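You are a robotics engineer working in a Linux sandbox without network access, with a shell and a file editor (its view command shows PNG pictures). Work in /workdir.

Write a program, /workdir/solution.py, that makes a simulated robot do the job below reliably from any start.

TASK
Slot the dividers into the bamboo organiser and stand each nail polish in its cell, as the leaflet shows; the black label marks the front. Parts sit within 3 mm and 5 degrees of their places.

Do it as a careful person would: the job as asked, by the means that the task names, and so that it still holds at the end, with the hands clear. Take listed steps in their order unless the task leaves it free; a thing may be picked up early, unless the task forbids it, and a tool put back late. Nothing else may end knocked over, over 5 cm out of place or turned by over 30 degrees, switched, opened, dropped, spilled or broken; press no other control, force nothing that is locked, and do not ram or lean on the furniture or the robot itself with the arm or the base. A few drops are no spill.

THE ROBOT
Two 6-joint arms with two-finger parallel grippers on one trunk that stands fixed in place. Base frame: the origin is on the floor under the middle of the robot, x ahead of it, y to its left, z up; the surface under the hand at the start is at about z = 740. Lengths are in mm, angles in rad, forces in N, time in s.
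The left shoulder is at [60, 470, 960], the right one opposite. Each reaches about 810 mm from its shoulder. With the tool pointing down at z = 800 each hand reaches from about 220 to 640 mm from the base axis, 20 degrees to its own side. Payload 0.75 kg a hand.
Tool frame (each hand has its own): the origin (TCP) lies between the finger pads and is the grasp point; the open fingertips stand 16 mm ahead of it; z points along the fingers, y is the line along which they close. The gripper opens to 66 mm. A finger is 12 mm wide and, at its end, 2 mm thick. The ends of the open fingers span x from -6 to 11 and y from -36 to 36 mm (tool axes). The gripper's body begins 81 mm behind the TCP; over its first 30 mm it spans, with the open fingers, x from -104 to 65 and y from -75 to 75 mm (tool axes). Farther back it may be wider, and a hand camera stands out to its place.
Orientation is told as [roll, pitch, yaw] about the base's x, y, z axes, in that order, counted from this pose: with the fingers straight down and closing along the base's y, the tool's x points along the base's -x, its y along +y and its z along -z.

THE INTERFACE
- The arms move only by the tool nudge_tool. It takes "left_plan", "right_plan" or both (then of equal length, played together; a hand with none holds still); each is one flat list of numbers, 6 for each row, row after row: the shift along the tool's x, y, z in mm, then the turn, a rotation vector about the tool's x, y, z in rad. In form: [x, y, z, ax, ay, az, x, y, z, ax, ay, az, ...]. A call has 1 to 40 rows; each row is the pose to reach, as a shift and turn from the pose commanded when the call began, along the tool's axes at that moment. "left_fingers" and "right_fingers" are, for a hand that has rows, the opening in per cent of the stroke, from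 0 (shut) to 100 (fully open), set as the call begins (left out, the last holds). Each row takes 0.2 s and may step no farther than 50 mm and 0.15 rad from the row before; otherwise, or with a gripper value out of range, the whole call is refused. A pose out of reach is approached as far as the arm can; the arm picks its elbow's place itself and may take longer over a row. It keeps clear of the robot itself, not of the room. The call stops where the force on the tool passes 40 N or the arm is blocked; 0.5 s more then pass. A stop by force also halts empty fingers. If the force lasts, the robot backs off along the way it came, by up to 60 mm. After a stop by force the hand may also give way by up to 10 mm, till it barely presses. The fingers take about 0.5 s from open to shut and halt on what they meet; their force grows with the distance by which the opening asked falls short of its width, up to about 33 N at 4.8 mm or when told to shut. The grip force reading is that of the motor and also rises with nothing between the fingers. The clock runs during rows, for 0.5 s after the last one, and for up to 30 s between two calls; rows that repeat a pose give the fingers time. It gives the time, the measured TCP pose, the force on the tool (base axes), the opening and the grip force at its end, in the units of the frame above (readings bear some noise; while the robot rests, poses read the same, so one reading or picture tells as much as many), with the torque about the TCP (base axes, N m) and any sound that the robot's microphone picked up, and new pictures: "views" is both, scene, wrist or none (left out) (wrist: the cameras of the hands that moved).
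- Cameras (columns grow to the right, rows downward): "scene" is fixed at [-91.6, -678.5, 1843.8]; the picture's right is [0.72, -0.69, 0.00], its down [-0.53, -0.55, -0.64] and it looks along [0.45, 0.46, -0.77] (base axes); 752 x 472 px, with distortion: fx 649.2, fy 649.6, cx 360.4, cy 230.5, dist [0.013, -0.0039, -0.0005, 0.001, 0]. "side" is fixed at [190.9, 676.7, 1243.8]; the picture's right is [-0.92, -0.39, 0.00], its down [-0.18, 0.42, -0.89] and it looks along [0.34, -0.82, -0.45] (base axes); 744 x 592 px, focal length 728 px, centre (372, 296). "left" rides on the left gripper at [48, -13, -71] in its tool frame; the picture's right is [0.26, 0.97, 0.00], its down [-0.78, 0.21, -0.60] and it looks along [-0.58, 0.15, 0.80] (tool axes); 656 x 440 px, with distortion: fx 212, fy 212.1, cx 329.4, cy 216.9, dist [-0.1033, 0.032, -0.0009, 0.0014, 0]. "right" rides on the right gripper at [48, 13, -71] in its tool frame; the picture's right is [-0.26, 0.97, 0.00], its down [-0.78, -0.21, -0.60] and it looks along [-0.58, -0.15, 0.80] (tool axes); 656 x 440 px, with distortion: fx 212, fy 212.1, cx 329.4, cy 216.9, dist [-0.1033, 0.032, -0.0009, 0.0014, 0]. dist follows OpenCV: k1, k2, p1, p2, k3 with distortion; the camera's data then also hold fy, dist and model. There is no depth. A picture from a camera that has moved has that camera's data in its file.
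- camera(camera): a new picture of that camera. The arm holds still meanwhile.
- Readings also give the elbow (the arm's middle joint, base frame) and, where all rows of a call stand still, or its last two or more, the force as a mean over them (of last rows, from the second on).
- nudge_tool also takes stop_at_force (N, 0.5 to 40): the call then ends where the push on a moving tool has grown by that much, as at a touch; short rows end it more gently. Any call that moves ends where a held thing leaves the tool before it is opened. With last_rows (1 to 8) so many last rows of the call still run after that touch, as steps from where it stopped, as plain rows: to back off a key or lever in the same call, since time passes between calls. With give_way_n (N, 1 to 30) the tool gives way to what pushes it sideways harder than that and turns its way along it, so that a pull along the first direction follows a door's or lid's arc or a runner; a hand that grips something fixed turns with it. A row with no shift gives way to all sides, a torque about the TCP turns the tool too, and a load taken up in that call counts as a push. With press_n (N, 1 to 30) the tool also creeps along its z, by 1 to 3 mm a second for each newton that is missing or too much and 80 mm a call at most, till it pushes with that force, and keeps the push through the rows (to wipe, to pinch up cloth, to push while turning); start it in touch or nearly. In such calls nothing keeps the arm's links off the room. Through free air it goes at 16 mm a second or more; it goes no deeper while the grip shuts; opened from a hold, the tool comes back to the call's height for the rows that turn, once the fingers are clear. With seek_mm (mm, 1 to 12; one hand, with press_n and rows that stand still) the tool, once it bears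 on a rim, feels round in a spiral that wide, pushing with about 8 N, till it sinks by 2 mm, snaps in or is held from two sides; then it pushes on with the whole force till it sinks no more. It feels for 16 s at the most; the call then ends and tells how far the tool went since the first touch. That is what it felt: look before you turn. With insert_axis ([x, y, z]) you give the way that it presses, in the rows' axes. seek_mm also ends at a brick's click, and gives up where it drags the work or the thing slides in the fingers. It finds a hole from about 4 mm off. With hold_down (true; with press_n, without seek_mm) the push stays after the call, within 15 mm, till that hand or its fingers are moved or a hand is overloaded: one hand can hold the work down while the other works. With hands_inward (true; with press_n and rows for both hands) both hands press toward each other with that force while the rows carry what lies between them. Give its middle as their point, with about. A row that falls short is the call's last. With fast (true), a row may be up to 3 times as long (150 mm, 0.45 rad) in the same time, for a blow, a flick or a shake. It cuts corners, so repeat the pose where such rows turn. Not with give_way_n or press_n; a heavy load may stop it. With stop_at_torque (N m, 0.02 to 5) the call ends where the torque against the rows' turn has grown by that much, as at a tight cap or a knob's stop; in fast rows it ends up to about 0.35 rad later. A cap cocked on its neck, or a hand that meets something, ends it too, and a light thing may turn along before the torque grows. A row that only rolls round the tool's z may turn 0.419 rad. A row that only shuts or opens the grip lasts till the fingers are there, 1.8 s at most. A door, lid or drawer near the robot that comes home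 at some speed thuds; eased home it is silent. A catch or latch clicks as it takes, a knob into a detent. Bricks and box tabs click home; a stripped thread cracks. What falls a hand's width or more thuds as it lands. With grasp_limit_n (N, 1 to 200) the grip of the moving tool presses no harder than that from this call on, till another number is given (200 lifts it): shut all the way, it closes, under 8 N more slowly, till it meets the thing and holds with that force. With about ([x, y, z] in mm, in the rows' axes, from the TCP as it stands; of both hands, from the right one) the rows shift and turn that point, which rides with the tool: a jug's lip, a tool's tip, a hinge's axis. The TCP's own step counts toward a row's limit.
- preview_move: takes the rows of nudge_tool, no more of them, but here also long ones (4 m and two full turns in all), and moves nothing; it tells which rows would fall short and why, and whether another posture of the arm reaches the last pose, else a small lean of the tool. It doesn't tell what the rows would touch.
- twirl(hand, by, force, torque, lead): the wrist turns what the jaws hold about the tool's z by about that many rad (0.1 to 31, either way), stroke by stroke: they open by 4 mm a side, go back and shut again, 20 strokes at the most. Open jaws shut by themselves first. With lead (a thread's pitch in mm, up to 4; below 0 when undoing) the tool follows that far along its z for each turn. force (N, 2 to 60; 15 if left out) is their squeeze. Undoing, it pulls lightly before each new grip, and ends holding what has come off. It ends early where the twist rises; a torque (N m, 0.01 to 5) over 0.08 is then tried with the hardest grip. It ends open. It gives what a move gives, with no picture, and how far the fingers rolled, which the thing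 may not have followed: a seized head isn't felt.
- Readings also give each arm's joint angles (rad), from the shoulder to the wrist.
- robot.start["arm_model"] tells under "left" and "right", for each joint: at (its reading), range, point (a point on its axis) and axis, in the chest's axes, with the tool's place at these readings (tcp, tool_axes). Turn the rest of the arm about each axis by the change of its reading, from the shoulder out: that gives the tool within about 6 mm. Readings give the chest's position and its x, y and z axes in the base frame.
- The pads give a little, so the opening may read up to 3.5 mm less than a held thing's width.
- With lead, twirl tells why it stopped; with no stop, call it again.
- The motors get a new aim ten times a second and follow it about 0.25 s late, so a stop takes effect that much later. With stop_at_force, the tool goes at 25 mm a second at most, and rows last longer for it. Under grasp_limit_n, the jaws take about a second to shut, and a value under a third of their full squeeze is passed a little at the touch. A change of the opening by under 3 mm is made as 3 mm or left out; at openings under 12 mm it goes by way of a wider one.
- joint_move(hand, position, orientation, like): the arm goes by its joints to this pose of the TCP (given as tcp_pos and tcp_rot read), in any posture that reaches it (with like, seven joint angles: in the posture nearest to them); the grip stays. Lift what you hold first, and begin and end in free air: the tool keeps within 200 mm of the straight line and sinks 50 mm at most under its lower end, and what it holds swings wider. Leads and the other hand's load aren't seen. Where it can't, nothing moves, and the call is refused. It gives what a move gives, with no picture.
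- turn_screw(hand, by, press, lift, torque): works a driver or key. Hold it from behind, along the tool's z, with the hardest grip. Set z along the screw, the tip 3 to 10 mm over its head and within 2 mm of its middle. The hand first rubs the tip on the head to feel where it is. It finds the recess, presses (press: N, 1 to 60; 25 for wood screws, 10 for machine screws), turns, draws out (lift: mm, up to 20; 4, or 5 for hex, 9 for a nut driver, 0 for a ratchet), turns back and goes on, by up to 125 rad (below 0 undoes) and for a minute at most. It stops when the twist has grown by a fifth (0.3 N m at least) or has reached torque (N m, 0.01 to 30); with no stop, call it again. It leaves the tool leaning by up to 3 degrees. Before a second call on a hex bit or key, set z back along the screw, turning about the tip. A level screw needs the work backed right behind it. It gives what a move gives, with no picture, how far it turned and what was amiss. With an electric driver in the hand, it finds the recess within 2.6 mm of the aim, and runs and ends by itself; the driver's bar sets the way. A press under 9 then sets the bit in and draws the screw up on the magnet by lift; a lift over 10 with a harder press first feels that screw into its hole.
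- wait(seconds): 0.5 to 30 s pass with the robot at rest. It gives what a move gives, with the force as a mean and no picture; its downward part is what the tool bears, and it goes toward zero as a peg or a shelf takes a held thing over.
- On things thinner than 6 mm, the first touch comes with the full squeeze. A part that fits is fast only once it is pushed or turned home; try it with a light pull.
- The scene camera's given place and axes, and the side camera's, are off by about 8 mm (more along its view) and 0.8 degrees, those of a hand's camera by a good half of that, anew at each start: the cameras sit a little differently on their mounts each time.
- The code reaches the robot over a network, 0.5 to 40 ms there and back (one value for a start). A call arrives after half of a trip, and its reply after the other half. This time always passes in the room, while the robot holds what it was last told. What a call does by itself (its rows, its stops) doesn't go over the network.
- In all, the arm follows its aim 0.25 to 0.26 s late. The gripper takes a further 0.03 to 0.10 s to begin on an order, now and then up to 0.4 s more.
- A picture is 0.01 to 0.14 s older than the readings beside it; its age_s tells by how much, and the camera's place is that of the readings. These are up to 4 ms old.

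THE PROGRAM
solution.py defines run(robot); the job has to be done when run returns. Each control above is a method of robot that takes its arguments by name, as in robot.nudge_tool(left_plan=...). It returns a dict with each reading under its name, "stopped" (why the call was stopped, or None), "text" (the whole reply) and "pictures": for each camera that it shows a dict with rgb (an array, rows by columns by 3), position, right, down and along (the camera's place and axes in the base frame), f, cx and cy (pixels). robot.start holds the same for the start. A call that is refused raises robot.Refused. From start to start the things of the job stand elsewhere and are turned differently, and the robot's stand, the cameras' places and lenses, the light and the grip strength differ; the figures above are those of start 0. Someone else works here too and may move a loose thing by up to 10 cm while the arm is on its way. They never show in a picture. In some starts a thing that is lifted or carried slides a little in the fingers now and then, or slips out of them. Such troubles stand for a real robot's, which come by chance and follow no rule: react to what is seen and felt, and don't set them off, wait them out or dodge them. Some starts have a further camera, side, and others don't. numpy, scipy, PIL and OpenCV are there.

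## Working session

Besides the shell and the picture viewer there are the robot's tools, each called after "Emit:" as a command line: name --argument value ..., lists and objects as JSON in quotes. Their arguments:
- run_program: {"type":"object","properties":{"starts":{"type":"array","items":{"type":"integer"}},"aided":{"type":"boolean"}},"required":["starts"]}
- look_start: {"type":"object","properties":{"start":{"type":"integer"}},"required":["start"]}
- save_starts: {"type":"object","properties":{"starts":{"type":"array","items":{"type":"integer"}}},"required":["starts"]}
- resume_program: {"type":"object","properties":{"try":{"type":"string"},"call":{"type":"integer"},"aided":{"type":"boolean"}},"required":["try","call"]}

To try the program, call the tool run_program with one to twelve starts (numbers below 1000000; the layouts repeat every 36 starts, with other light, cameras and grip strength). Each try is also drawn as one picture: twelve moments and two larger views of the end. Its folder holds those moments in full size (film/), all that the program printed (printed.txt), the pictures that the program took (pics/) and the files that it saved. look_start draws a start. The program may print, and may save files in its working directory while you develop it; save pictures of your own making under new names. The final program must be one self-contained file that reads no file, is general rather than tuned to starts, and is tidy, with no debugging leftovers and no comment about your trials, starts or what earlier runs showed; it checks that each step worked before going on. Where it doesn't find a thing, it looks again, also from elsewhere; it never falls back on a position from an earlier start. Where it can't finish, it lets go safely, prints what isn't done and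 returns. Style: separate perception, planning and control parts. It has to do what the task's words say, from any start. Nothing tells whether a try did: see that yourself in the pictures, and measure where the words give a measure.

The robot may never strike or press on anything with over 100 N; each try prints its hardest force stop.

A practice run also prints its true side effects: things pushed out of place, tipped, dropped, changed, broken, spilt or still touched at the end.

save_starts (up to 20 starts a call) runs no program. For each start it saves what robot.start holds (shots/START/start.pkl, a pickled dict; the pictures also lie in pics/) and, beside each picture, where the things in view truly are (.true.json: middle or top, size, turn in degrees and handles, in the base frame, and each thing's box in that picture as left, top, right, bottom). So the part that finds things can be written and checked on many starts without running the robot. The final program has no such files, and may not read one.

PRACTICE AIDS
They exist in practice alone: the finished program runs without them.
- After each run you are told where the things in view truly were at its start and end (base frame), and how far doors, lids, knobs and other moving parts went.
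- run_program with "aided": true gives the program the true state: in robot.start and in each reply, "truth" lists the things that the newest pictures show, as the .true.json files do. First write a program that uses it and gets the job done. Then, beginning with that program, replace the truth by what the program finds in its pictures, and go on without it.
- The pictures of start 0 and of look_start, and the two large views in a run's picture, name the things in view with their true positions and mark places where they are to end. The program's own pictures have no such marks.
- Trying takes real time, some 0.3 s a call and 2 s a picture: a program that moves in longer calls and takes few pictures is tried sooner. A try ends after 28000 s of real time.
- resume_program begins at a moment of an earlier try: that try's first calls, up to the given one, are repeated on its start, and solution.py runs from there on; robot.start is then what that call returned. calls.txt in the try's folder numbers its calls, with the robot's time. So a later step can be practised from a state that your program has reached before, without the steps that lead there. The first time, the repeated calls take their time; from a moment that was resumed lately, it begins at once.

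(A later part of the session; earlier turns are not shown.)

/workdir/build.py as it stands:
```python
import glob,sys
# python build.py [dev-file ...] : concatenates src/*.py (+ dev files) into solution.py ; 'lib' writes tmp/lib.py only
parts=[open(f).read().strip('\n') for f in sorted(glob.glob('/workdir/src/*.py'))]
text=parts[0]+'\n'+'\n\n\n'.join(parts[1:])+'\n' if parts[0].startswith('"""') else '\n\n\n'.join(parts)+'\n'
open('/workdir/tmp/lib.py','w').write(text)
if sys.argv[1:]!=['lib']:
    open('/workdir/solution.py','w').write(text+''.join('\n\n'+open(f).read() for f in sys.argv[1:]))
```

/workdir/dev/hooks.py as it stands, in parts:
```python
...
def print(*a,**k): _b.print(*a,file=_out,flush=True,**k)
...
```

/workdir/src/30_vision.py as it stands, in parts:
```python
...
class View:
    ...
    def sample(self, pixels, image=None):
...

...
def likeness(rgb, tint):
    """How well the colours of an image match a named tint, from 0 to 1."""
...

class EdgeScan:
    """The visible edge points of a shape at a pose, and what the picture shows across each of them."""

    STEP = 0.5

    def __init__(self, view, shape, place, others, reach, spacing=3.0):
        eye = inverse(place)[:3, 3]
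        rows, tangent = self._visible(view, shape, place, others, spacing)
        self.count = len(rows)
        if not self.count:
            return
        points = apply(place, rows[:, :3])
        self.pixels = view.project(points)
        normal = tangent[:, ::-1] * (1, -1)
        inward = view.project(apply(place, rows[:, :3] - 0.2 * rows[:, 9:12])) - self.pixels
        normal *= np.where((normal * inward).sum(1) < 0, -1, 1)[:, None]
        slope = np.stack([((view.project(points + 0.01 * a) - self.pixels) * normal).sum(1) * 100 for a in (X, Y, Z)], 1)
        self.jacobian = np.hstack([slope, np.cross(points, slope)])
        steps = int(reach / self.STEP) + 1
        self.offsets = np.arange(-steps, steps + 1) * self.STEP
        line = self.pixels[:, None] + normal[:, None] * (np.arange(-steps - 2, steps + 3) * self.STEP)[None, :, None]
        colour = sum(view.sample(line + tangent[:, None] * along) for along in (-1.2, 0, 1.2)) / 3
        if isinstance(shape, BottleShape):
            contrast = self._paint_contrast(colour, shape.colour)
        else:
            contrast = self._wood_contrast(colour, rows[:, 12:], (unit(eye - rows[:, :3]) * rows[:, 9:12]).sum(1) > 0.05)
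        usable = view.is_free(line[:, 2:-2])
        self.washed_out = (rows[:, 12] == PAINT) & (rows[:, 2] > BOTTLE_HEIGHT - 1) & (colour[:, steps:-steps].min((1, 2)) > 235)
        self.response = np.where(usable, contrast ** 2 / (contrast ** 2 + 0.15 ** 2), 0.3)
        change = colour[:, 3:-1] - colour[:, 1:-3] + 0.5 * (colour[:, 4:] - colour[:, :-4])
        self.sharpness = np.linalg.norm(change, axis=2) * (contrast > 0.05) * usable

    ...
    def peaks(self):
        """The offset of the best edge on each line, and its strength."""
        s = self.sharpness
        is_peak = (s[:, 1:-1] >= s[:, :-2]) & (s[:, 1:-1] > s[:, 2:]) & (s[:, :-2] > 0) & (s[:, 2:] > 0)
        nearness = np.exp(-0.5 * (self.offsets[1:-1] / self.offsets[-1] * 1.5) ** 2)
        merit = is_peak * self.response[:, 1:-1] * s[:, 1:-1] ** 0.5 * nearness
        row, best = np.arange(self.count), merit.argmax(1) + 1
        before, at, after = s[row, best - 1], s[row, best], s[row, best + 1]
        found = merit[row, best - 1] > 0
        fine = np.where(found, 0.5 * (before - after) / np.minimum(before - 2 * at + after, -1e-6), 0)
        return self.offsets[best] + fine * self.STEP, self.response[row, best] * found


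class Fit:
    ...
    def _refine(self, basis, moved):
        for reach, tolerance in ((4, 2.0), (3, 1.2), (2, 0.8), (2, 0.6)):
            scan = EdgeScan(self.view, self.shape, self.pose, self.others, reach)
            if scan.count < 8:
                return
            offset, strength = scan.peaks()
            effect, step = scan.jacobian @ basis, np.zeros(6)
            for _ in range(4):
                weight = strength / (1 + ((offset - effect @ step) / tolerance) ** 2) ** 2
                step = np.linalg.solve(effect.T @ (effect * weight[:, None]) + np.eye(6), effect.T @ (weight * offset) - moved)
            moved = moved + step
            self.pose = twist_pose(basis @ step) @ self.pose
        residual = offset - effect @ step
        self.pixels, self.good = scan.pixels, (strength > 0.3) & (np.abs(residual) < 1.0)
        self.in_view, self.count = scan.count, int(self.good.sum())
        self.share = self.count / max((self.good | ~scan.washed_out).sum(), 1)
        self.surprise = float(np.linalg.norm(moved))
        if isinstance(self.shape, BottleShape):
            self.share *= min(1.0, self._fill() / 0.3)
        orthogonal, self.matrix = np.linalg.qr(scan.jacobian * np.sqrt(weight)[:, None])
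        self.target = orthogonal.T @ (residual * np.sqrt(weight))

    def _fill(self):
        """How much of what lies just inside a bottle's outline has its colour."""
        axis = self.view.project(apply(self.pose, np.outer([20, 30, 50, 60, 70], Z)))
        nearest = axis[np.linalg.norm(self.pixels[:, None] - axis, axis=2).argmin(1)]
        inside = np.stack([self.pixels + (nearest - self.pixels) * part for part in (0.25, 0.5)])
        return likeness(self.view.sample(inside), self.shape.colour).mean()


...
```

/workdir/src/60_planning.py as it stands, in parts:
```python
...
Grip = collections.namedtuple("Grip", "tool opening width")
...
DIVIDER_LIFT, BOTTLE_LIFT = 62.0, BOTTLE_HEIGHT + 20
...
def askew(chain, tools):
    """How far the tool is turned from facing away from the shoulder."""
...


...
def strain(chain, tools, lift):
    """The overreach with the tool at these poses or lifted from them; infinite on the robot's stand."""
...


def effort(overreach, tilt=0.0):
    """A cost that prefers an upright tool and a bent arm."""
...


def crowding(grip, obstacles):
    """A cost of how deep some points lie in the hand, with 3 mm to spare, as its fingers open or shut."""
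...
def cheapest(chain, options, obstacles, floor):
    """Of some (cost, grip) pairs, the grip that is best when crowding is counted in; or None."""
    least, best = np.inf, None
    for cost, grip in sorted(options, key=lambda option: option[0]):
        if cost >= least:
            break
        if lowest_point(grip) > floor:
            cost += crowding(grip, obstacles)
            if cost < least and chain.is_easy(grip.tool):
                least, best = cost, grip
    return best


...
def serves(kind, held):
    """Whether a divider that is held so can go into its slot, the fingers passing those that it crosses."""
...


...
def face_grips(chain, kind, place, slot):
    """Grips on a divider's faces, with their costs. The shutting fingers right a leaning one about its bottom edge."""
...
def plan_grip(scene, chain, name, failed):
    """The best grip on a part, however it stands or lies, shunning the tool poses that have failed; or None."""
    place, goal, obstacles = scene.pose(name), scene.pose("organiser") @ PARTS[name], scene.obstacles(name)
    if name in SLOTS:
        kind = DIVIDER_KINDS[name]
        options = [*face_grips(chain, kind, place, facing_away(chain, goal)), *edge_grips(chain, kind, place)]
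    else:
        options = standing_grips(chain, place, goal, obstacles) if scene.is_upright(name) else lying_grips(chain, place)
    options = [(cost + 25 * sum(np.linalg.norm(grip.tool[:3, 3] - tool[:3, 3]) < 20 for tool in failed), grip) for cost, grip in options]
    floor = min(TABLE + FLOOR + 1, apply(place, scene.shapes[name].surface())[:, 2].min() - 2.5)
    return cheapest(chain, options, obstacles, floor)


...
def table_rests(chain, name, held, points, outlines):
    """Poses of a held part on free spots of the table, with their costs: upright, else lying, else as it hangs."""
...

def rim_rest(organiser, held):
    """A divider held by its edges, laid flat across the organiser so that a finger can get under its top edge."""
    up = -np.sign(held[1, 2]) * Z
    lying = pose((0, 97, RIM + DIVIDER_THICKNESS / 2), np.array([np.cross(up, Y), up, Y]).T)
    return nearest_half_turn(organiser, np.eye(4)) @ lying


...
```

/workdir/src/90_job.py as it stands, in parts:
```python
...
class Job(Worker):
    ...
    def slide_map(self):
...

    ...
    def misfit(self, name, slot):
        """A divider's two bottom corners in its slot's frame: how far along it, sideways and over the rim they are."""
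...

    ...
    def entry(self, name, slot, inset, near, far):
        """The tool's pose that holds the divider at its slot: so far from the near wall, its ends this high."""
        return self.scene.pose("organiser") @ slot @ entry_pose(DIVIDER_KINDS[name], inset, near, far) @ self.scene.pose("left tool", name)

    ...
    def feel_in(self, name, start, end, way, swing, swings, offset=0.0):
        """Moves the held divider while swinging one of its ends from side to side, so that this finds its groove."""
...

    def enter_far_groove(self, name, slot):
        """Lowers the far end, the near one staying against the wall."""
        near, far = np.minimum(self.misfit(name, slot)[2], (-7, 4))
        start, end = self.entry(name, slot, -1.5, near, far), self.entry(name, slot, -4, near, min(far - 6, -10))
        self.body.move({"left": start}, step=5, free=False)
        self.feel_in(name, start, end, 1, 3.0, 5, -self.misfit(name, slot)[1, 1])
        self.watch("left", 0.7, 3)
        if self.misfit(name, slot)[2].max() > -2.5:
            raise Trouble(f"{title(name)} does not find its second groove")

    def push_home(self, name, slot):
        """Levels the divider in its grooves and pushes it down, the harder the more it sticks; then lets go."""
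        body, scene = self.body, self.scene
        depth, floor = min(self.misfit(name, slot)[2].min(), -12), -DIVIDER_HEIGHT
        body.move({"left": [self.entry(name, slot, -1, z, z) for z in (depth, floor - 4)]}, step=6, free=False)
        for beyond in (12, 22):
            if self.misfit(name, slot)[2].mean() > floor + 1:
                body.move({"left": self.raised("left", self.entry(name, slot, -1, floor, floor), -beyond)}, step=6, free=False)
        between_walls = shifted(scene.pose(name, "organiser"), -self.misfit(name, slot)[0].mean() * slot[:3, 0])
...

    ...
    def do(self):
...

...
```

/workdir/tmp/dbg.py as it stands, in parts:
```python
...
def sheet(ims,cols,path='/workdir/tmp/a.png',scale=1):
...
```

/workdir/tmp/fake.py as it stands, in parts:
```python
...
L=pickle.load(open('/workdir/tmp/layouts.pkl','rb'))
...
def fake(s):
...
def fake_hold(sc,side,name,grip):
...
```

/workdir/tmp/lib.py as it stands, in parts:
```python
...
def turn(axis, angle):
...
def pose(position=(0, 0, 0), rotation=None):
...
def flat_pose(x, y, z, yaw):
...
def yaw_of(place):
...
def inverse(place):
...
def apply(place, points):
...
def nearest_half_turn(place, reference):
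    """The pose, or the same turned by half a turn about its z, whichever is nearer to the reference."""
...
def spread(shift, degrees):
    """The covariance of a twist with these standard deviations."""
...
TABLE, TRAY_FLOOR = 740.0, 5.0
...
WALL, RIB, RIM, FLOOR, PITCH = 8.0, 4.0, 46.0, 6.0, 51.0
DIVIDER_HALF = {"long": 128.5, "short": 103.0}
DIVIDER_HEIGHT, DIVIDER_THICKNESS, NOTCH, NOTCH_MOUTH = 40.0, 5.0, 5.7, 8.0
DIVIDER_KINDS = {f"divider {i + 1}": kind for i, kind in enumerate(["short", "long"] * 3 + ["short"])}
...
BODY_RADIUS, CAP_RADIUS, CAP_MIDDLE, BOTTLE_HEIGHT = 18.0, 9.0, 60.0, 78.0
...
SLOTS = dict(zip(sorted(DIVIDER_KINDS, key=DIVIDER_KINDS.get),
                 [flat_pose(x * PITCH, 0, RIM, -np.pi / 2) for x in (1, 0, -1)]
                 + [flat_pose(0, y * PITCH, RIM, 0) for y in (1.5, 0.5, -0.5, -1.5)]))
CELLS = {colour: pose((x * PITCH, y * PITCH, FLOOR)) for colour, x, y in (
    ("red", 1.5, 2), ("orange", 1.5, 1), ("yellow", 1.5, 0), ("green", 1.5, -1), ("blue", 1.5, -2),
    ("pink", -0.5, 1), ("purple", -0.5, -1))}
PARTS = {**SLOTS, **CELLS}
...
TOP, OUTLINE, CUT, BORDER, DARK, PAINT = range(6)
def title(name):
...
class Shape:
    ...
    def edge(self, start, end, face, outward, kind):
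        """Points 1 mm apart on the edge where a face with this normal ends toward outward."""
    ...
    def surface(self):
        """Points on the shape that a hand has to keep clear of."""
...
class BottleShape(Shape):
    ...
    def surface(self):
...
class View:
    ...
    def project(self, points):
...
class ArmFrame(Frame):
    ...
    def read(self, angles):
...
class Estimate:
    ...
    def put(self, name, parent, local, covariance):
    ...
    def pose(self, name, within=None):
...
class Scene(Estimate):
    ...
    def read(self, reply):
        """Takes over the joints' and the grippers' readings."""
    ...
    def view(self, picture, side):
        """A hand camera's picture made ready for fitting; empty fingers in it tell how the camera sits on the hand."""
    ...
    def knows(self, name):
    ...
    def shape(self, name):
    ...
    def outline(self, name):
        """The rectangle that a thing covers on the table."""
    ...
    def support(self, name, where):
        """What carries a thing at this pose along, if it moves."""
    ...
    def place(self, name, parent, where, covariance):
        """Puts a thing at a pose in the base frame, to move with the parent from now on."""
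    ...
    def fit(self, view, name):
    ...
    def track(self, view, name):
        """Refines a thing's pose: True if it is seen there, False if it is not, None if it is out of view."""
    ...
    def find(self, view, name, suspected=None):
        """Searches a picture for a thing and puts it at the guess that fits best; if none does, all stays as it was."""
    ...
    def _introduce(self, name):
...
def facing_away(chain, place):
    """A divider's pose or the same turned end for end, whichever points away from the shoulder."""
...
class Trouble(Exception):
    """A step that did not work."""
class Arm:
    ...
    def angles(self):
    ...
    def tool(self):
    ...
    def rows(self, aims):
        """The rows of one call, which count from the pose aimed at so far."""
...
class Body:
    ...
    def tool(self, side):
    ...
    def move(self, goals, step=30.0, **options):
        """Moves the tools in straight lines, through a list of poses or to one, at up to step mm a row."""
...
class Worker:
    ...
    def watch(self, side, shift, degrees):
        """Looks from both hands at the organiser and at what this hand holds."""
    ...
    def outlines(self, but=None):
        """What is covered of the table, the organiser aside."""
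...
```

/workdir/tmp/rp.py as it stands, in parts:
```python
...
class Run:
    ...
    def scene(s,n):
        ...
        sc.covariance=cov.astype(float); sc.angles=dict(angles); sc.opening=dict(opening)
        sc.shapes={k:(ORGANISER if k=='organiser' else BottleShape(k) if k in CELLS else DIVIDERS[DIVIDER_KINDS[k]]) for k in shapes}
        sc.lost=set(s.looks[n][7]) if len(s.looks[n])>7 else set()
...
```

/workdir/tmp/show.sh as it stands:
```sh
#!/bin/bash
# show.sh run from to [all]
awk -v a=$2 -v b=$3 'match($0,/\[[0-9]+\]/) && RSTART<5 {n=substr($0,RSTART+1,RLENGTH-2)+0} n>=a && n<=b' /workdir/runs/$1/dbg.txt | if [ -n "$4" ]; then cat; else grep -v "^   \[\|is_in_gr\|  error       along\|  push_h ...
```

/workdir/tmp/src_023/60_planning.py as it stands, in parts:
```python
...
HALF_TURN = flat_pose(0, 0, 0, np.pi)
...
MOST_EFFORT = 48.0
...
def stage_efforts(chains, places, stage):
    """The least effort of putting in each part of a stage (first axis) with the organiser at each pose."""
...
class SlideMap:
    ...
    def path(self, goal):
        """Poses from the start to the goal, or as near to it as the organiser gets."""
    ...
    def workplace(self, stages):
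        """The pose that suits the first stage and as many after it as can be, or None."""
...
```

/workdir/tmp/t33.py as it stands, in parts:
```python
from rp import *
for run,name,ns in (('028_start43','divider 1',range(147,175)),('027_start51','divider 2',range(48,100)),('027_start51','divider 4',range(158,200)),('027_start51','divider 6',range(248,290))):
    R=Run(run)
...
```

View /workdir/tmp/a.png

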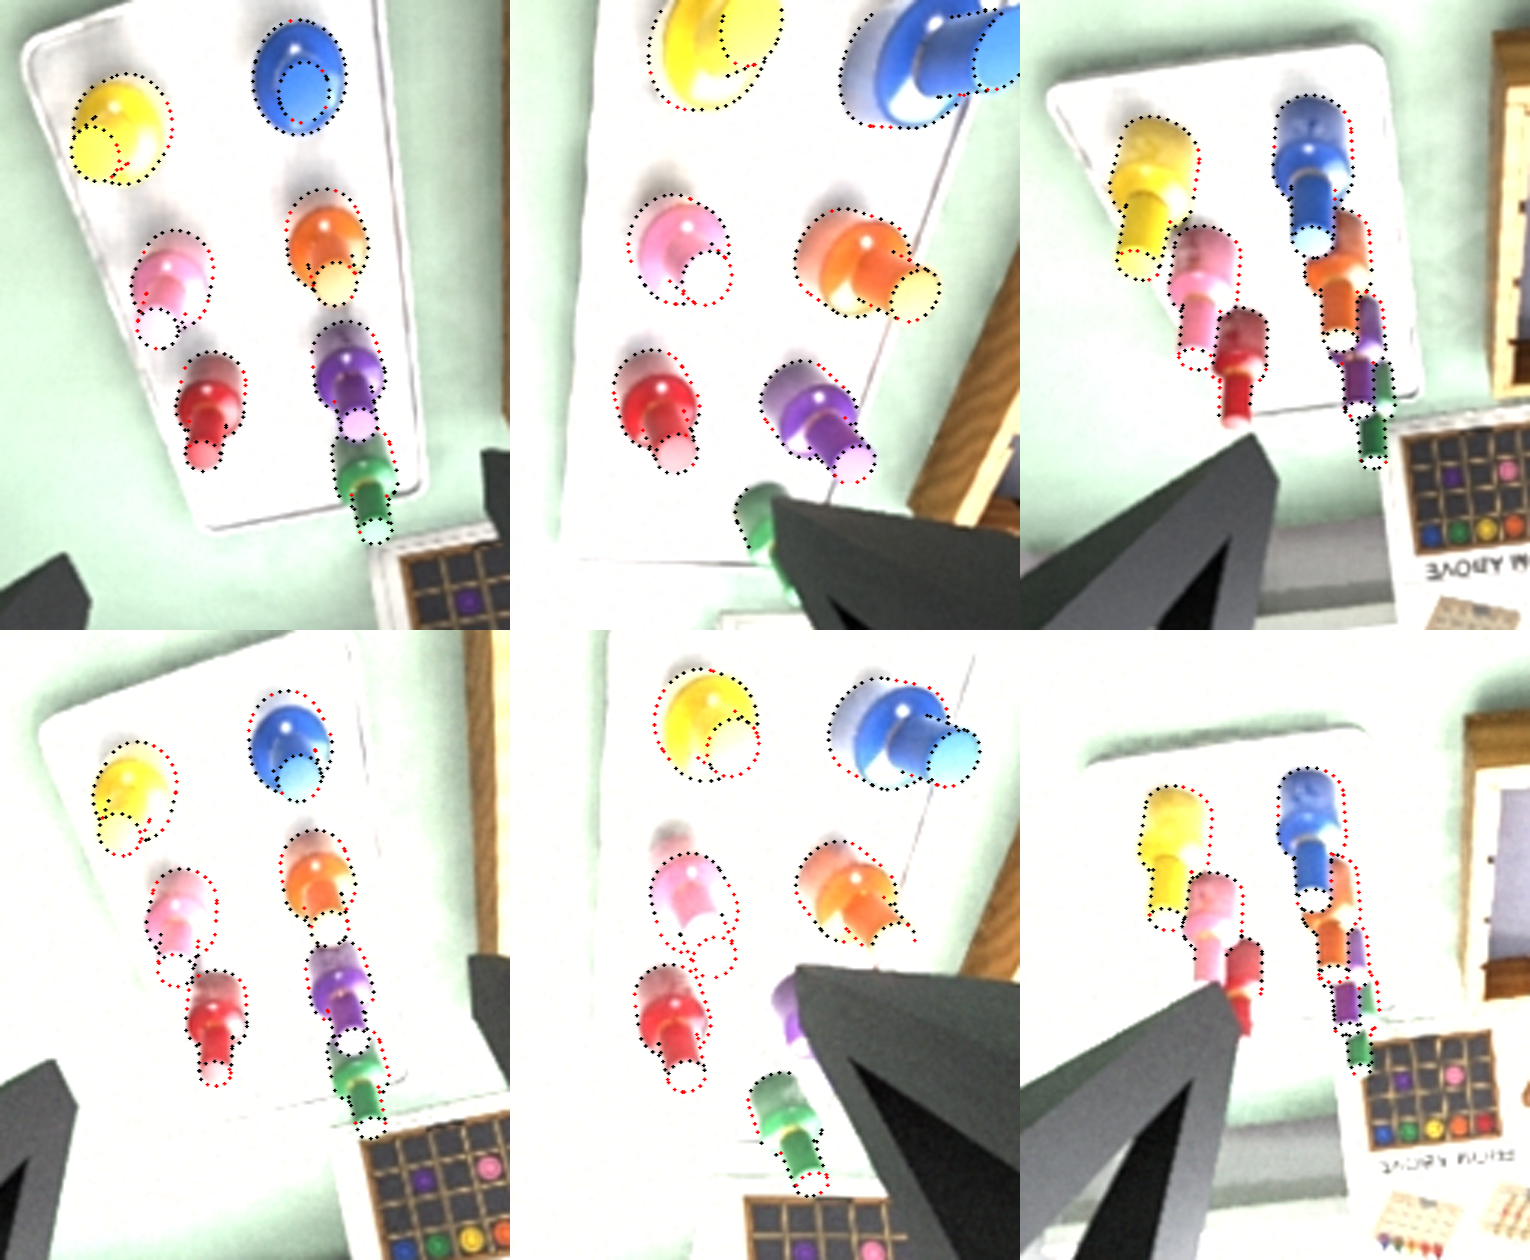

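```bash
cd /workdir && python - <<'E'
def sub(f,a,b):
    s=open(f).read(); assert s.count(a)==1,(f,a,s.count(a)); open(f,'w').write(s.replace(a,b))
f='src/30_vision.py'
sub(f,'''        self.washed_out = (rows[:, 12] == PAINT) & (rows[:, 2] > BOTTLE_HEIGHT - 1) & (colour[:, steps:-steps].min((1, 2)) > 235)
''','''        self.glare = glare(colour) * (rows[:, 12:] == PAINT)
''')
sub(f,'''        """The offset of the best edge on each line, and its strength."""''','''        """The offset of the best edge on each line, less what glare eats of a bottle, and its strength."""''')
sub(f,'''        return self.offsets[best] + fine * self.STEP, self.response[row, best] * found''','''        eaten = BIAS * self.glare[row, np.maximum(best - 2, 0)]
        return self.offsets[best] + fine * self.STEP - eaten, self.response[row, best] * found''')
sub(f,'''        self.share = self.count / max((self.good | ~scan.washed_out).sum(), 1)
''','''        washed_out = scan.glare[:, 4:-4].min(1)
        self.share = float(self.count / np.where(self.good, 1, 1 - 0.75 * washed_out).sum())
''')
sub(f,'''        """How much of what lies just inside a bottle's outline has its colour."""''','''        """How much of what lies just inside a bottle's outline has its colour; glare counts little."""''')
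sub(f,'''        inside = np.stack([self.pixels + (nearest - self.pixels) * part for part in (0.25, 0.5)])
        return likeness(self.view.sample(inside), self.shape.colour).mean()''','''        inside = self.view.sample(np.stack([self.pixels + (nearest - self.pixels) * part for part in (0.25, 0.5)]))
        return likeness(inside, self.shape.colour).sum() / (1 - 0.75 * glare(inside)).sum()''')
sub(f,'''class EdgeScan:''','''def glare(rgb):
    """How far the colours of an image are washed out to white, from 0 to 1."""
    return np.clip((rgb.min(-1) - 228) / 16, 0, 1)

BIAS=0.6
class EdgeScan:''')
E
python build.py lib; cd tmp; cat > t40.py <<'E'
from rp import *
B={'blue':(-76,-223),'orange':(-12,-223),'purple':(52,-223),'green':(116,-223),'yellow':(-76,-297),'pink':(-12,-297),'red':(52,-297)}
for run in sys.argv[1:]:
    R=Run(run); out=[]
    for b in (0,0.4,0.7,1.0):
      lib.BIAS=b; S=[]
      for n in [n for n in R.order if R.looks[n][1]=='right'][:3]:
        sc,v=R.scene(n)
        for c in B:
            if c in sc.shapes: del sc.shapes[c]
        if not(sc.knows('organiser') and sc.track(v,'organiser')): sc.find(v,'organiser')
        O=nearest_half_turn(sc.pose('organiser'),np.eye(4))
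        for c in CELLS:
            sc._introduce(c); sc.place(c,'table',pose(np.r_[apply(O,(*B[c],0))[:2],745]),spread((4,4,1),(0.3,0.3,0)))
        S+=[f.share for f in [sc.fit(v,c) for c in CELLS] if f.in_view>20]
      out.append('%.1f: %.3f min %.2f'%(b,np.mean(S),min(S)))
    print(run,out)
E
python t40.py 030_start20 030_start25 029_start49 028_start43
```

```text
030_start20 ['0.0: 0.798 min 0.66', '0.4: 0.836 min 0.75', '0.7: 0.833 min 0.63', '1.0: 0.809 min 0.61']
030_start25 ['0.0: 0.721 min 0.59', '0.4: 0.759 min 0.59', '0.7: 0.779 min 0.56', '1.0: 0.774 min 0.55']
029_start49 ['0.0: 0.763 min 0.56', '0.4: 0.846 min 0.67', '0.7: 0.850 min 0.73', '1.0: 0.824 min 0.66']
028_start43 ['0.0: 0.802 min 0.64', '0.4: 0.834 min 0.73', '0.7: 0.820 min 0.65', '1.0: 0.796 min 0.65']
```

```bash
cd /workdir && python - <<'E'
def sub(f,a,b):
    s=open(f).read(); assert s.count(a)==1,(f,a,s.count(a)); open(f,'w').write(s.replace(a,b))
f='src/30_vision.py'
sub(f,'''
BIAS=0.6
class EdgeScan:''','''

class EdgeScan:''')
sub(f,'eaten = BIAS *','eaten = 0.55 *')
E
python build.py lib; cd tmp; (python t37.py 1 030_start20 030_start25 029_start49 029_start98 028_start43 027_start51 023_start66 > o1.txt &  python t37.py 1.45 029_start98 028_start43 027_start51 023_start66 023_start47 028_start62 > o2.txt; wait); cat o1.txt o2.txt;  cd ..; tmp/show.sh 029_start98 102 235 | cut -c1-130
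```

```text
03020 white 0.16 re:83 79 79 80 |or:75 75 76 83 |ye:72 86 83 76 |gr:80  - 83 86 |bl:94 88 84 86 |pi:70 78 76 77 |pu:86 81 89 96 
03025 white 0.40 re:79 77  - 90 |or:81 68 61!78 |ye:74 73 80 78 |gr:91 72 70 85 |bl:79 89 80 89 |pi: -  -  - 62 |pu:85  -  - 87 
02949 white 0.25 re:84 79  - 99 |or:79 74 79 93 |ye:82 97 89 74!|gr:84 75 66 78 |bl:82 80 91 88 |pi:66 74 93 94 |pu:84 74 98 98 
02998 white 0.00 re:87 76 85 81 |or:83 82 88 82 |ye:75 99 87 90 |gr:87 75  -  - |bl:82 94 85 92 |pi:74 80 81 85 |pu:70 76 99 82 
02843 white 0.07 re:79 74 95  - |or:77 81 78 78 |ye:91 85 84  - |gr:74 88 72  - |bl:71 77 74 74 |pi:76 85 81 80 |pu:88 84 80  - 
02751 white 0.07 re:87 84  -  - |or:67 76 73 71 |ye:72 85 86 85 |gr:94 90 76 82 |bl:66 81 95 87 |pi:81 58  -  - |pu:89  -  -  - 
02366 white 0.00 re:82 91 73 |or:84 69 78 |ye:97  -  - |gr:90  -  - |bl:74  -  - |pi:79  -  - |pu:87 84  - 
02998 white 0.28 re:75 85 83 89 |or:77  - 85 83 |ye:78 80!82 82 |gr:81 62  -  - |bl:86 99 84 86 |pi:70  - 69 75 |pu:84 85 82 79 
02843 white 0.23 re:83 82 79  - |or:81 71 67 82 |ye:86 87 79  - |gr:77 78 60  - |bl:73 85 74 73 |pi:69  - 68 72 |pu:83 78 66  - 
02751 white 0.49 re:90 84  -  - |or:83 78 67!56 |ye:70 72 85 81 |gr:76 73 71 69 |bl:75 82 83 77 |pi:57  -  - 82 |pu:76  -  -  - 
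02366 white 0.11 re:78 79 92 |or:73 73 82 |ye:94 55! - |gr:84  -  - |bl:88  -  - |pi: -  -  - |pu:77 85  - 
02347 white 0.10 re:90  -  - |or:73 78 80 |ye:73  -  - |gr:76 79 90 |bl:87 72 85 |pi: - 73 79 |pu:78  -  - 
02862 white 0.15 re:83 91 94 54!|or:78 85 95 78 |ye:79 81 86 65 |gr:80 81 88 58!|bl:89 90 95 78 |pi:71 68 80 79 |pu:90 83 96  - 
[102] t=169 take divider 6
      grip divider 6 [549. 221. 787.] z-axis [-0.  0.  1.] x-axis [1.   0.03 0.  ] open 19 width 5 crowd 5 held [  5.  -0. -15.] t
[110] t=184 hover divider 6
      hover       along 4.5 side [-0.7 -0.9] up [23.9 42.3] F [0.6, -5.8, 4.1]
      enter_near_groove along 1.3 side [0.9 1.9] up [-11.7   9.8] F [8.8, -24.0, -4.7]
      enter_far_groove along 1.3 side [0.9 1.9] up [-11.7   9.8] F [8.8, -24.0, -4.7]
      enter_far_groove along 1.3 side [ 0.5 -0. ] up [-10.3   8.9] F [-4.9, 16.0, 1.1]
      enter_far_groove along 0.7 side [ 0.8 -0.4] up [-11.9  -2.2] F [-4.9, 12.0, 1.8]
[124] TROUBLE long divider 6 does not find its second groove
[125] t=215 hover divider 6
      hover       along 3.9 side [-0.8  0.2] up [21.4 41.2] F [2.7, -6.2, 4.4]
      enter_near_groove along 1.0 side [-0.1 -0.8] up [-9.7 13.8] F [8.8, -24.3, -3.1]
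      enter_far_groove along 1.0 side [-0.1 -0.8] up [-9.7 13.8] F [8.8, -24.3, -3.1]
      enter_far_groove along 0.7 side [-0.1 -0.3] up [-8.4  7.8] F [-4.5, 10.8, 1.7]
      enter_far_groove along 0.5 side [0. 1.] up [-9.  -0.5] F [0.1, -1.4, 3.8]
[139] TROUBLE long divider 6 does not find its second groove
[140] t=240 hover divider 6
      hover       along 4.5 side [1.2 1.5] up [20.1 47.5] F [8.0, -21.0, -2.0]
      enter_near_groove along 0.6 side [-0.1  0.8] up [-8.3 14.3] F [9.6, -26.5, -3.3]
      enter_far_groove along 0.6 side [-0.1  0.8] up [-8.3 14.3] F [9.6, -26.5, -3.3]
      enter_far_groove along 0.2 side [0.6 0.2] up [-6.7  7. ] F [-8.2, 22.1, 0.0]
      enter_far_groove along 0.3 side [ 0.5 -1.9] up [-7.8  1.3] F [-2.7, 12.4, 2.0]
[154] TROUBLE long divider 6 does not find its second groove
[155] t=265 hover divider 6
      hover       along 2.1 side [0.8 1.4] up [21.3 38.1] F [-3.8, 7.6, 2.7]
      enter_near_groove along 0.5 side [-0.2 -1.3] up [-10.1  10.5] F [10.3, -27.2, -3.2]
      enter_far_groove along 0.5 side [-0.2 -1.3] up [-10.1  10.5] F [10.3, -27.2, -3.2]
      enter_far_groove along 0.3 side [-0.2 -1.2] up [-6.7 10.3] F [-9.4, 23.2, 0.5]
      enter_far_groove along 0.1 side [0.3 0.5] up [-8.5  0.6] F [-3.8, 9.3, 1.9]
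[169] TROUBLE long divider 6 does not find its second groove
[170] t=291 set_down left
      rest [315. 290. 780.] z-axis [ 0.01 -0.    1.  ] x-axis [-0.25 -0.97  0.  ]
[177] TROUBLE long divider 6 cannot be brought to its place as it is held
[177] t=306 take divider 6
      grip divider 6 [315. 290. 780.] z-axis [ 0.01 -0.    1.  ] x-axis [-0.25 -0.97  0.  ] open 19 width 5 crowd 0 held [  5.  -0
[185] t=320 hover divider 6
      hover       along 3.7 side [0.7 0.9] up [13.7 45.9] F [2.4, -5.7, 4.7]
      hover       along 2.2 side [1.  1.6] up [21.9 37.2] F [3.3, -6.5, 3.6]
      enter_near_groove along 0.5 side [-0.2 -2.8] up [-13.6   1. ] F [10.0, -26.9, -2.8]
      enter_far_groove along 0.5 side [-0.2 -2.8] up [-13.6   1. ] F [10.0, -26.9, -2.8]
      enter_far_groove along 0.6 side [-0. -0.] up [-15.7   1.3] F [9.2, -27.4, -3.3]
      enter_far_groove along 0.4 side [-0.1  0.8] up [-14.7  -2.3] F [-3.2, 5.8, 2.2]
[203] TROUBLE long divider 6 does not find its second groove
[204] t=352 hover divider 6
      hover       along 4.4 side [-1.2 -0.4] up [16.9 47.2] F [1.9, -6.7, 3.9]
      enter_near_groove along 0.7 side [-0.1 -1.5] up [-11.8   9. ] F [10.2, -26.4, -3.7]
      enter_far_groove along 0.7 side [-0.1 -1.5] up [-11.8   9. ] F [10.2, -26.4, -3.7]
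      enter_far_groove along 0.4 side [ 0.2 -0. ] up [-11.3   6.9] F [-8.3, 21.1, -0.2]
      enter_far_groove along 0.1 side [-0.1  0.5] up [-11.6  -1.6] F [-7.9, 20.3, 0.7]
[218] TROUBLE long divider 6 does not find its second groove
[219] t=377 hover divider 6
      hover       along 3.2 side [-1.2  0.2] up [19.  41.3] F [10.6, -30.1, -2.3]
      enter_near_groove along 0.1 side [0.9 1.4] up [-4.3 16.9] F [8.1, -21.9, -4.3]
      enter_far_groove along 0.1 side [0.9 1.4] up [-4.3 16.9] F [8.1, -21.9, -4.3]
      enter_far_groove along 0.4 side [ 0.4 -0.2] up [-6.2  7.1] F [-9.3, 23.3, 0.2]
      enter_far_groove along -0.1 side [ 0.4 -0.4] up [-6.7 -5.3] F [1.0, 0.8, 1.5]
[233] t=400 push_home divider 6
```

```bash
cd /workdir/tmp && cat > t41.py <<'E'
from rp import *
R=Run(sys.argv[1]); name=sys.argv[2]; ims=[]
for n in map(int,sys.argv[3:]):
    sc,v=R.scene(n); sc.track(v,'organiser')
    slot=facing_away(sc.chains['left'],sc.pose('organiser')@SLOTS[name]); far=apply(inverse(v.place)@slot,X*DIVIDER_HALF[DIVIDER_KINDS[name]])
    px=v.project(far[None])[0].astype(int); x,y=max(px[0]-32,0),max(px[1]-32,0)
    im=cv2.resize(v.rgb[y:y+64,x:x+64,::-1].astype(np.uint8),(390,390),interpolation=cv2.INTER_CUBIC); cv2.putText(im,str(n),(5,20),0,0.7,(0,0,255),2); ims.append(im)
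    print(n,sc.pose('organiser')[:3,3],np.degrees(yaw_of(sc.pose('organiser'))),far,sc.angles['left'])
sheet(ims,4)
E
python t41.py 029_start98 "divider 6" 123 138 153 168 202 217 232 95; ./show.sh 029_start98 116 124 all | cut -c1-150; python - <<'E'
from rp import *
R=Run('029_start98')
for m in R.d['moves']:
    if m[1]=='left' and (110<m[0]<124 or 226<m[0]<233): print(m[0],'moved',((m[5]-m[3])*1000).round(),'wanted',((m[4]-m[3])*1000).round(),'lag',((m[5]-m[6])*1000).round(),'gap',m[8][:3].round(1),np.degrees(m[8][3:]).round(1))
E
```

```text
123 [327.31 -86.78 741.21] 19.423761103226195 [  13.83 -169.44  113.27] [ 1.21  0.95  0.93 -0.01  1.   -0.02]
138 [327.14 -85.64 741.21] 19.32497508776317 [  14.35 -167.54  111.08] [ 1.21  0.98  0.86 -0.01  1.08 -0.02]
153 [326.72 -85.76 741.32] 19.32463206677894 [  15.15 -166.88  113.17] [ 1.21  1.03  0.73 -0.01  1.21 -0.03]
168 [326.9  -85.17 741.42] 19.2040633187037 [  10.01 -166.7   110.93] [ 1.21  1.07  0.67 -0.03  1.27 -0.01]
202 [325.64 -83.24 742.29] 18.860625035067553 [  15.02 -169.22  114.1 ] [ 1.21  0.97  0.9  -0.01  1.05 -0.02]
217 [325.71 -83.2  742.1 ] 18.834088544670887 [  16.14 -166.8   113.15] [ 1.21  1.04  0.73 -0.02  1.22 -0.01]
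232 [325.4  -82.46 742.17] 18.759566659832153 [  12.63 -169.25  112.01] [ 1.21  1.13  0.54 -0.03  1.38 -0.02]
95 [327.63 -87.54 741.3 ] 19.537212721491464 [-13.01 -82.99 225.78] [ 1.12  0.97  0.9   0.    1.01 -0.1 ]
   [119] right: orgr 0.92/552 s1.0 
   [120] left : orgr 0.82/732 s0.8 
   [119] right: div6 0.71/126 s0.6 | div6 true-est [-0.9 -0.3 -0.3] tilt 4
   [120] left : div6 0.99/123 s1.2 | div6 true-est [-1.1  0.2  0. ] tilt 4
      enter_near_groove along 1.3 side [0.9 1.9] up [-11.7   9.8] F [8.8, -24.0, -4.7]
      enter_far_groove along 1.3 side [0.9 1.9] up [-11.7   9.8] F [8.8, -24.0, -4.7]
      enter_far_groove along 1.3 side [ 0.5 -0. ] up [-10.3   8.9] F [-4.9, 16.0, 1.1]
   [123] right: orgr 0.92/568 s1.0 
   [124] left : orgr 0.83/709 s0.8 
   [123] right: div6 0.69/113 s0.6 | div6 true-est [-1.1  0.3 -0.1] tilt 2
   [124] left : div6 1.00/125 s1.1 | div6 true-est [-1.1  0.2  0. ] tilt 2
      enter_far_groove along 0.7 side [ 0.8 -0.4] up [-11.9  -2.2] F [-4.9, 12.0, 1.8]
[124] TROUBLE long divider 6 does not find its second groove
111 moved [ 692.  185. -383.  165.  105. -657.] wanted [ 690.  175. -376.  170.  102. -661.] lag [-2. 15.  4. -6.  4.  7.] gap [-0.2  0.1 -3.4] [ 0.4 -0.   0.1]
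112 moved [  0.   5.  12.   1. -27.  -5.] wanted [ -2.   3.  19.   5. -28.  -4.] lag [  4.  14. -11.  -8.  10.   5.] gap [-0.2 -1.4  0.7] [-0.1 -0.3 -0.2]
115 moved [ -6.  11.  22.  14. -31. -10.] wanted [ -4.  15.  14.   8. -22.  -6.] lag [ 2.  9. -1. -2.  1.  2.] gap [ 0.2 -0.   0.5] [-0.4  0.1 -0. ]
116 moved [  2.  14.   6.  -8. -13.   5.] wanted [  2.  10.   7.  -6. -16.   4.] lag [-2. 14. -4.  1.  7.  1.] gap [-0.2  0.9 -2.4] [0.4 0.  0. ]
117 moved [  1.  15.  13.   1. -24.   2.] wanted [ -0.  13.  10.   3. -30.  -2.] lag [-1. 15. -1.  1. 12.  7.] gap [-1.6  1.9 -2.8] [0.6 0.2 0.1]
118 moved [ -4. -20.  40.   2. -42.  -7.] wanted [ -2. -20.  46.   2. -37.  -4.] lag [  1.  51. -10.  -3.   2.  -3.] gap [ 2.3 -1.9  2.4] [-0.5 -0.2 -0. ]
121 moved [  2.   7. -17.  -0.  18.  -4.] wanted [  2.  12. -18.   1.  29.  -2.] lag [-2.  9.  7. -3. -8.  1.] gap [ 0.9 -2.1  3.2] [-0.7 -0.4 -0.1]
122 moved [  1.  47. -80.  -3.  84.   4.] wanted [  0.  54. -83.  -2.  97.   4.] lag [ -1.   6.   9.  -5. -11.   3.] gap [ 0.8 -2.8  4.2] [-0.9 -0.4 -0.1]
227 moved [ -4. -43.  61.  -2. -40.  -0.] wanted [ -3. -33.  69.  -0. -45.  -1.] lag [  0.  55. -10.  -5.   7.  -1.] gap [ 2.  -1.9  8.1] [-0.6 -0.3  0.1]
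230 moved [  1.  51. -83.   2.  63.  -4.] wanted [  1.  54. -84.   1.  70.  -1.] lag [-4.  6. 11. -2. -8. -1.] gap [ 0.6 -1.4  2. ] [-0.5 -0.2 -0.1]
231 moved [   2.   88. -157.   -5.  119.    4.] wanted [   1.   86. -144.   -3.  122.    4.] lag [-2. 12. -4. -5. -3.  2.] gap [ 0.8 -3.1  2.9] [-0.7 -0.4 -0.1]
```

View /workdir/tmp/a.png

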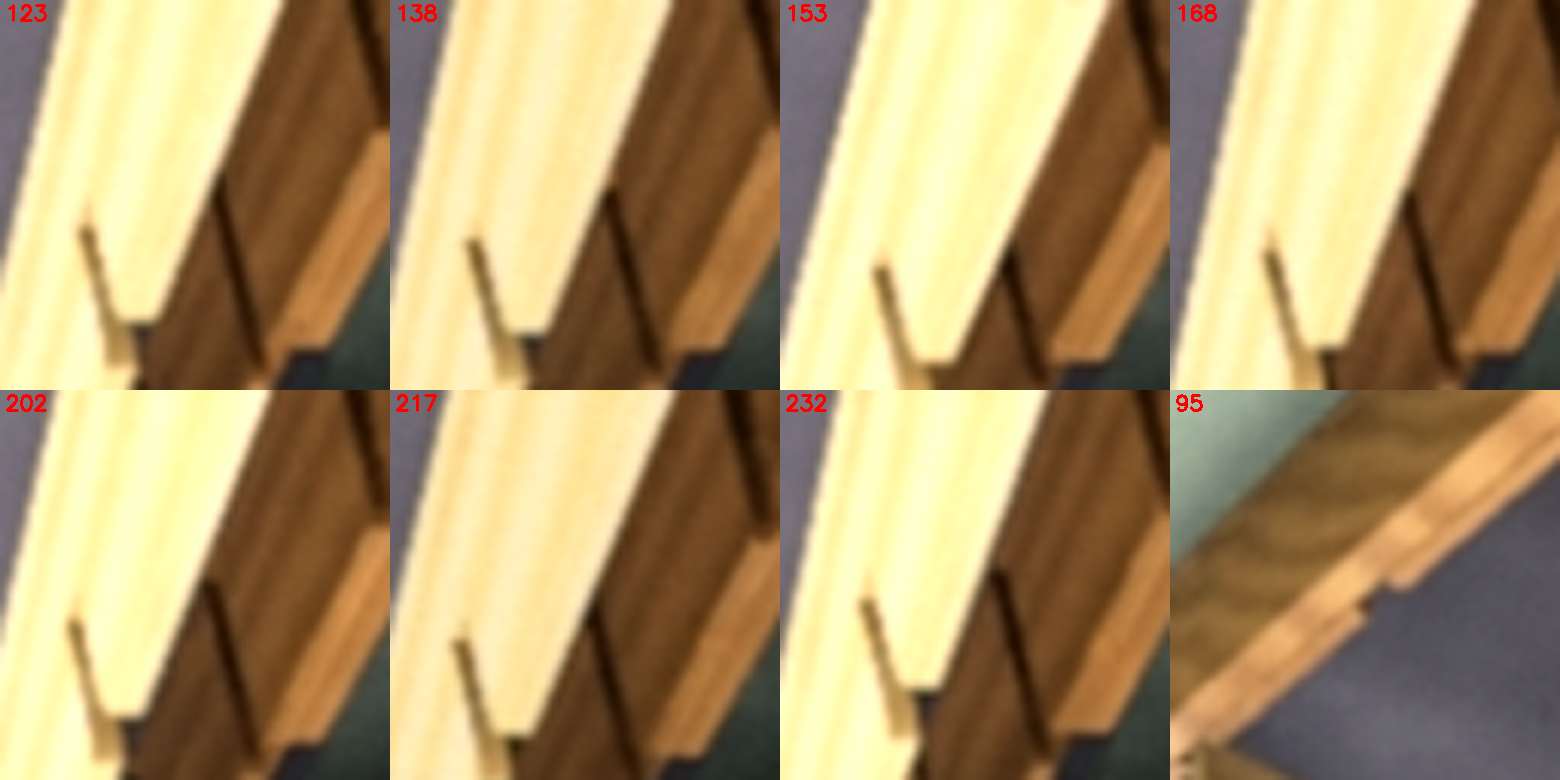

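```bash
cd /workdir && python - <<'E'
def sub(f,a,b):
    s=open(f).read(); assert s.count(a)==1,(f,a,s.count(a)); open(f,'w').write(s.replace(a,b))
f='src/90_job.py'
s=open(f).read(); a=s.index('    def enter_far_groove'); b=s.index('    def push_home')
s=s[:a]+'''    def enter_far_groove(self, name, slot):
        """Lowers the far end, the near one staying against the wall, and goes on lower while it is not seen to be in."""
        near, far = np.minimum(self.misfit(name, slot)[2], (-7, 4))
        start = self.entry(name, slot, -1.5, near, far)
        self.body.move({"left": start}, step=5, free=False)
        for depth in (10, 14, 18):
            end = self.entry(name, slot, -4, min(near, 3 - depth), min(far - 6, -depth))
            self.feel_in(name, start, end, 1, 3.0, 5, -self.misfit(name, slot)[1, 1])
            self.watch("left", 0.7, 3)
            start, (near, far) = self.body.tool("left"), self.misfit(name, slot)[2]
            if max(near, far) < -2.5:
                return
            if not -22 < near < -3:
                break
        raise Trouble(f"{title(name)} does not find its second groove")

'''+s[b:]
open(f,'w').write(s)

f='src/60_planning.py'
s=open(f).read(); a=s.index('def rim_rest(')
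s=s[:a]+'''def rim_rests(organiser, held):
    """A divider held by its edges, laid flat across the organiser so that a finger can get under its top edge."""
    up = -np.sign(held[1, 2]) * Z
    for facing, y in itertools.product((np.eye(4), HALF_TURN), 97 - PITCH * np.arange(4)):
        yield organiser @ facing @ pose((0, y, RIM + DIVIDER_THICKNESS / 2), np.array([np.cross(up, Y), up, Y]).T)


def plan_rest(scene, side, outlines):
    """The pose at which to set the held part down, or None."""
    chain, name, width = scene.chains[side], scene.held(side), scene.opening[side]
    held, obstacles = scene.pose(f"{side} tool", name), scene.obstacles(name)
    rests = list(table_rests(chain, name, held, scene.shapes[name].surface(), outlines))
    for place in rim_rests(scene.pose("organiser"), held) if name in SLOTS and width > DIVIDER_HEIGHT / 2 else ():
        slot = facing_away(chain, scene.pose("organiser") @ SLOTS[name])
        rests.append((cheapest(chain, face_grips(chain, DIVIDER_KINDS[name], place, slot), obstacles, TABLE + FLOOR)[0] / 2, place))
    tools = np.array([place @ held for _, place in rests]).reshape(-1, 4, 4)
    costs = [cost for cost, _ in rests] + effort(strain(chain, tools, DIVIDER_LIFT)) + 6 * askew(chain, tools)
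    _, grip = cheapest(chain, [(cost, Grip(tool, width + 16, width)) for cost, tool in zip(costs, tools)], obstacles, TABLE - 3)
    return None if grip is None else grip.tool @ inverse(held)
'''
open(f,'w').write(s)
sub(f,'''    """Of some (cost, grip) pairs, the grip that is best when crowding is counted in; or None."""''','''    """Of some (cost, grip) pairs, the best when crowding is counted in; its grip is None if none will do."""''')
sub(f,'''                least, best = cost, grip
    return best''','''                least, best = cost, grip
    return least, best''')
sub(f,'''    return cheapest(chain, options, obstacles, floor)
''','''    return cheapest(chain, options, obstacles, floor)[1]
''')
E
python build.py lib; cd tmp; cat > t42.py <<'E'
from fake import *
z=np.zeros((6,6))
for s in map(int,sys.argv[1:]):
    job,sc=fake(s); ch=sc.chains
    for name in SLOTS:
        stages=['long','short','bottles'][DIVIDER_KINDS[name]=='short':]
        if stage_efforts(ch,sc.pose('organiser'),stages[0]).max()>MOST_EFFORT:
            M=job.slide_map(); p=M.path(M.workplace(stages)); sc.place('organiser','table',p[-1],z)
        if name in ('divider 2','divider 6','divider 1','divider 7'):
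          for flip in (1,-1):
            t0=time.time(); out='%d %s org(%.0f,%.0f,%.0f) %s'%(s,L[s][0],*sc.pose('organiser')[:2,3],np.degrees(yaw_of(sc.pose('organiser'))),name)
            sc.place(name,'table',flat_pose(340,270,742.5,-0.4)@pose(rotation=turn(X,flip*np.pi/2)),z)
            for k in range(4):
                g=plan_grip(sc,ch['left'],name,[])
                if g is None: out+=' NONE'; break
                fake_hold(sc,'left',name,g); out+=' | w%d c%.0f'%(g.width,crowding(g,sc.obstacles(name)))
                slot=facing_away(ch['left'],sc.pose('organiser')@SLOTS[name]); h=sc.pose('left tool',name)
                if serves(DIVIDER_KINDS[name],h) and strain(ch['left'],slot@h,0)<0: out+=' OK'; break
                r=plan_rest(sc,'left',job.outlines(name)+[sc.outline('organiser')])
                if r is None: out+=' NOREST'; break
                out+=' rest'+(' rim y%.0f'%(inverse(sc.pose('organiser'))@r)[1,3] if sc.support(name,r)=='organiser' else ' up' if r[2,2]>.9 else ' flat'); sc.place(name,sc.support(name,r),r,z)
            print(out,'%.0fs'%(time.time()-t0),flush=True)
        sc.put(name,'organiser',PARTS[name],z)
E
(python t42.py 26 5 > o1.txt & python t42.py 3 2 > o2.txt; wait); cat o1.txt o2.txt
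```

```text
26 [540.0, -140.0] org(328,-88,20) divider 2 | w40 c0 rest rim y97 | w40 c0 rest rim y97 | w40 c0 rest rim y97 | w40 c0 rest rim y97 9s
26 [540.0, -140.0] org(328,-88,20) divider 2 | w40 c0 rest rim y97 | w40 c0 rest rim y97 | w40 c0 rest rim y97 | w40 c0 rest rim y97 8s
26 [540.0, -140.0] org(328,-88,20) divider 6 | w40 c0 rest rim y97 | w40 c0 rest rim y97 | w40 c0 rest rim y97 | w40 c0 rest rim y97 10s
26 [540.0, -140.0] org(328,-88,20) divider 6 | w40 c0 rest rim y97 | w40 c0 rest rim y97 | w40 c0 rest rim y97 | w40 c0 rest rim y97 10s
26 [540.0, -140.0] org(368,-144,-65) divider 1 | w40 c0 rest flat | w40 c0 rest flat | w40 c0 rest flat | w40 c0 rest flat 4s
26 [540.0, -140.0] org(368,-144,-65) divider 1 | w40 c0 rest flat | w40 c0 rest flat | w40 c0 rest flat | w40 c0 rest flat 4s
26 [540.0, -140.0] org(368,-144,-65) divider 7 | w40 c0 rest flat | w40 c0 rest flat | w40 c0 rest flat | w40 c0 rest flat 4s
26 [540.0, -140.0] org(368,-144,-65) divider 7 | w40 c0 rest flat | w40 c0 rest flat | w40 c0 rest flat | w40 c0 rest flat 4s
5 [540.0, -90.0] org(328,-24,-15) divider 2 | w40 c0 rest rim y56 | w5 c0 OK 1s
5 [540.0, -90.0] org(328,-24,-15) divider 2 | w40 c0 rest rim y-5 | w5 c0 OK 1s
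5 [540.0, -90.0] org(328,-24,-15) divider 6 | w40 c0 rest rim y56 | w5 c2 OK 1s
5 [540.0, -90.0] org(328,-24,-15) divider 6 | w40 c0 rest rim y56 | w5 c2 OK 1s
5 [540.0, -90.0] org(328,-24,-15) divider 1 | w40 c0 rest rim y97 | w5 c37 OK 1s
5 [540.0, -90.0] org(328,-24,-15) divider 1 | w40 c0 rest rim y97 | w5 c37 OK 1s
5 [540.0, -90.0] org(328,-24,-15) divider 7 | w40 c0 rest rim y56 | w5 c61 OK 2s
5 [540.0, -90.0] org(328,-24,-15) divider 7 | w40 c0 rest rim y56 | w5 c61 OK 2s
3 [np.float64(540.0), np.float64(-40.0)] org(328,-16,-10) divider 2 | w40 c0 rest rim y56 | w5 c0 OK 1s
3 [np.float64(540.0), np.float64(-40.0)] org(328,-16,-10) divider 2 | w40 c0 rest rim y56 | w5 c0 OK 1s
3 [np.float64(540.0), np.float64(-40.0)] org(328,-16,-10) divider 6 | w40 c0 rest rim y56 | w5 c2 OK 1s
3 [np.float64(540.0), np.float64(-40.0)] org(328,-16,-10) divider 6 | w40 c0 rest rim y56 | w5 c2 OK 1s
3 [np.float64(540.0), np.float64(-40.0)] org(328,-16,-10) divider 1 | w40 c0 rest rim y97 | w5 c37 OK 1s
3 [np.float64(540.0), np.float64(-40.0)] org(328,-16,-10) divider 1 | w40 c0 rest rim y97 | w5 c37 OK 1s
3 [np.float64(540.0), np.float64(-40.0)] org(328,-16,-10) divider 7 | w40 c0 rest rim y56 | w5 c61 OK 2s
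3 [np.float64(540.0), np.float64(-40.0)] org(328,-16,-10) divider 7 | w40 c0 rest rim y56 | w5 c61 OK 2s
2 [590.0, 60.0] org(312,-8,-5) divider 2 | w40 c0 rest rim y56 | w5 c0 OK 1s
2 [590.0, 60.0] org(312,-8,-5) divider 2 | w40 c0 rest rim y-5 | w5 c0 OK 1s
2 [590.0, 60.0] org(312,-8,-5) divider 6 | w40 c0 rest rim y56 | w5 c2 OK 2s
2 [590.0, 60.0] org(312,-8,-5) divider 6 | w40 c0 rest rim y56 | w5 c2 OK 2s
2 [590.0, 60.0] org(312,-8,-5) divider 1 | w40 c0 rest rim y56 | w5 c26 OK 2s
2 [590.0, 60.0] org(312,-8,-5) divider 1 | w40 c0 rest rim y56 | w5 c26 OK 2s
2 [590.0, 60.0] org(312,-8,-5) divider 7 | w40 c0 rest rim y56 | w5 c61 OK 3s
2 [590.0, 60.0] org(312,-8,-5) divider 7 | w40 c0 rest rim y56 | w5 c61 OK 3s
```

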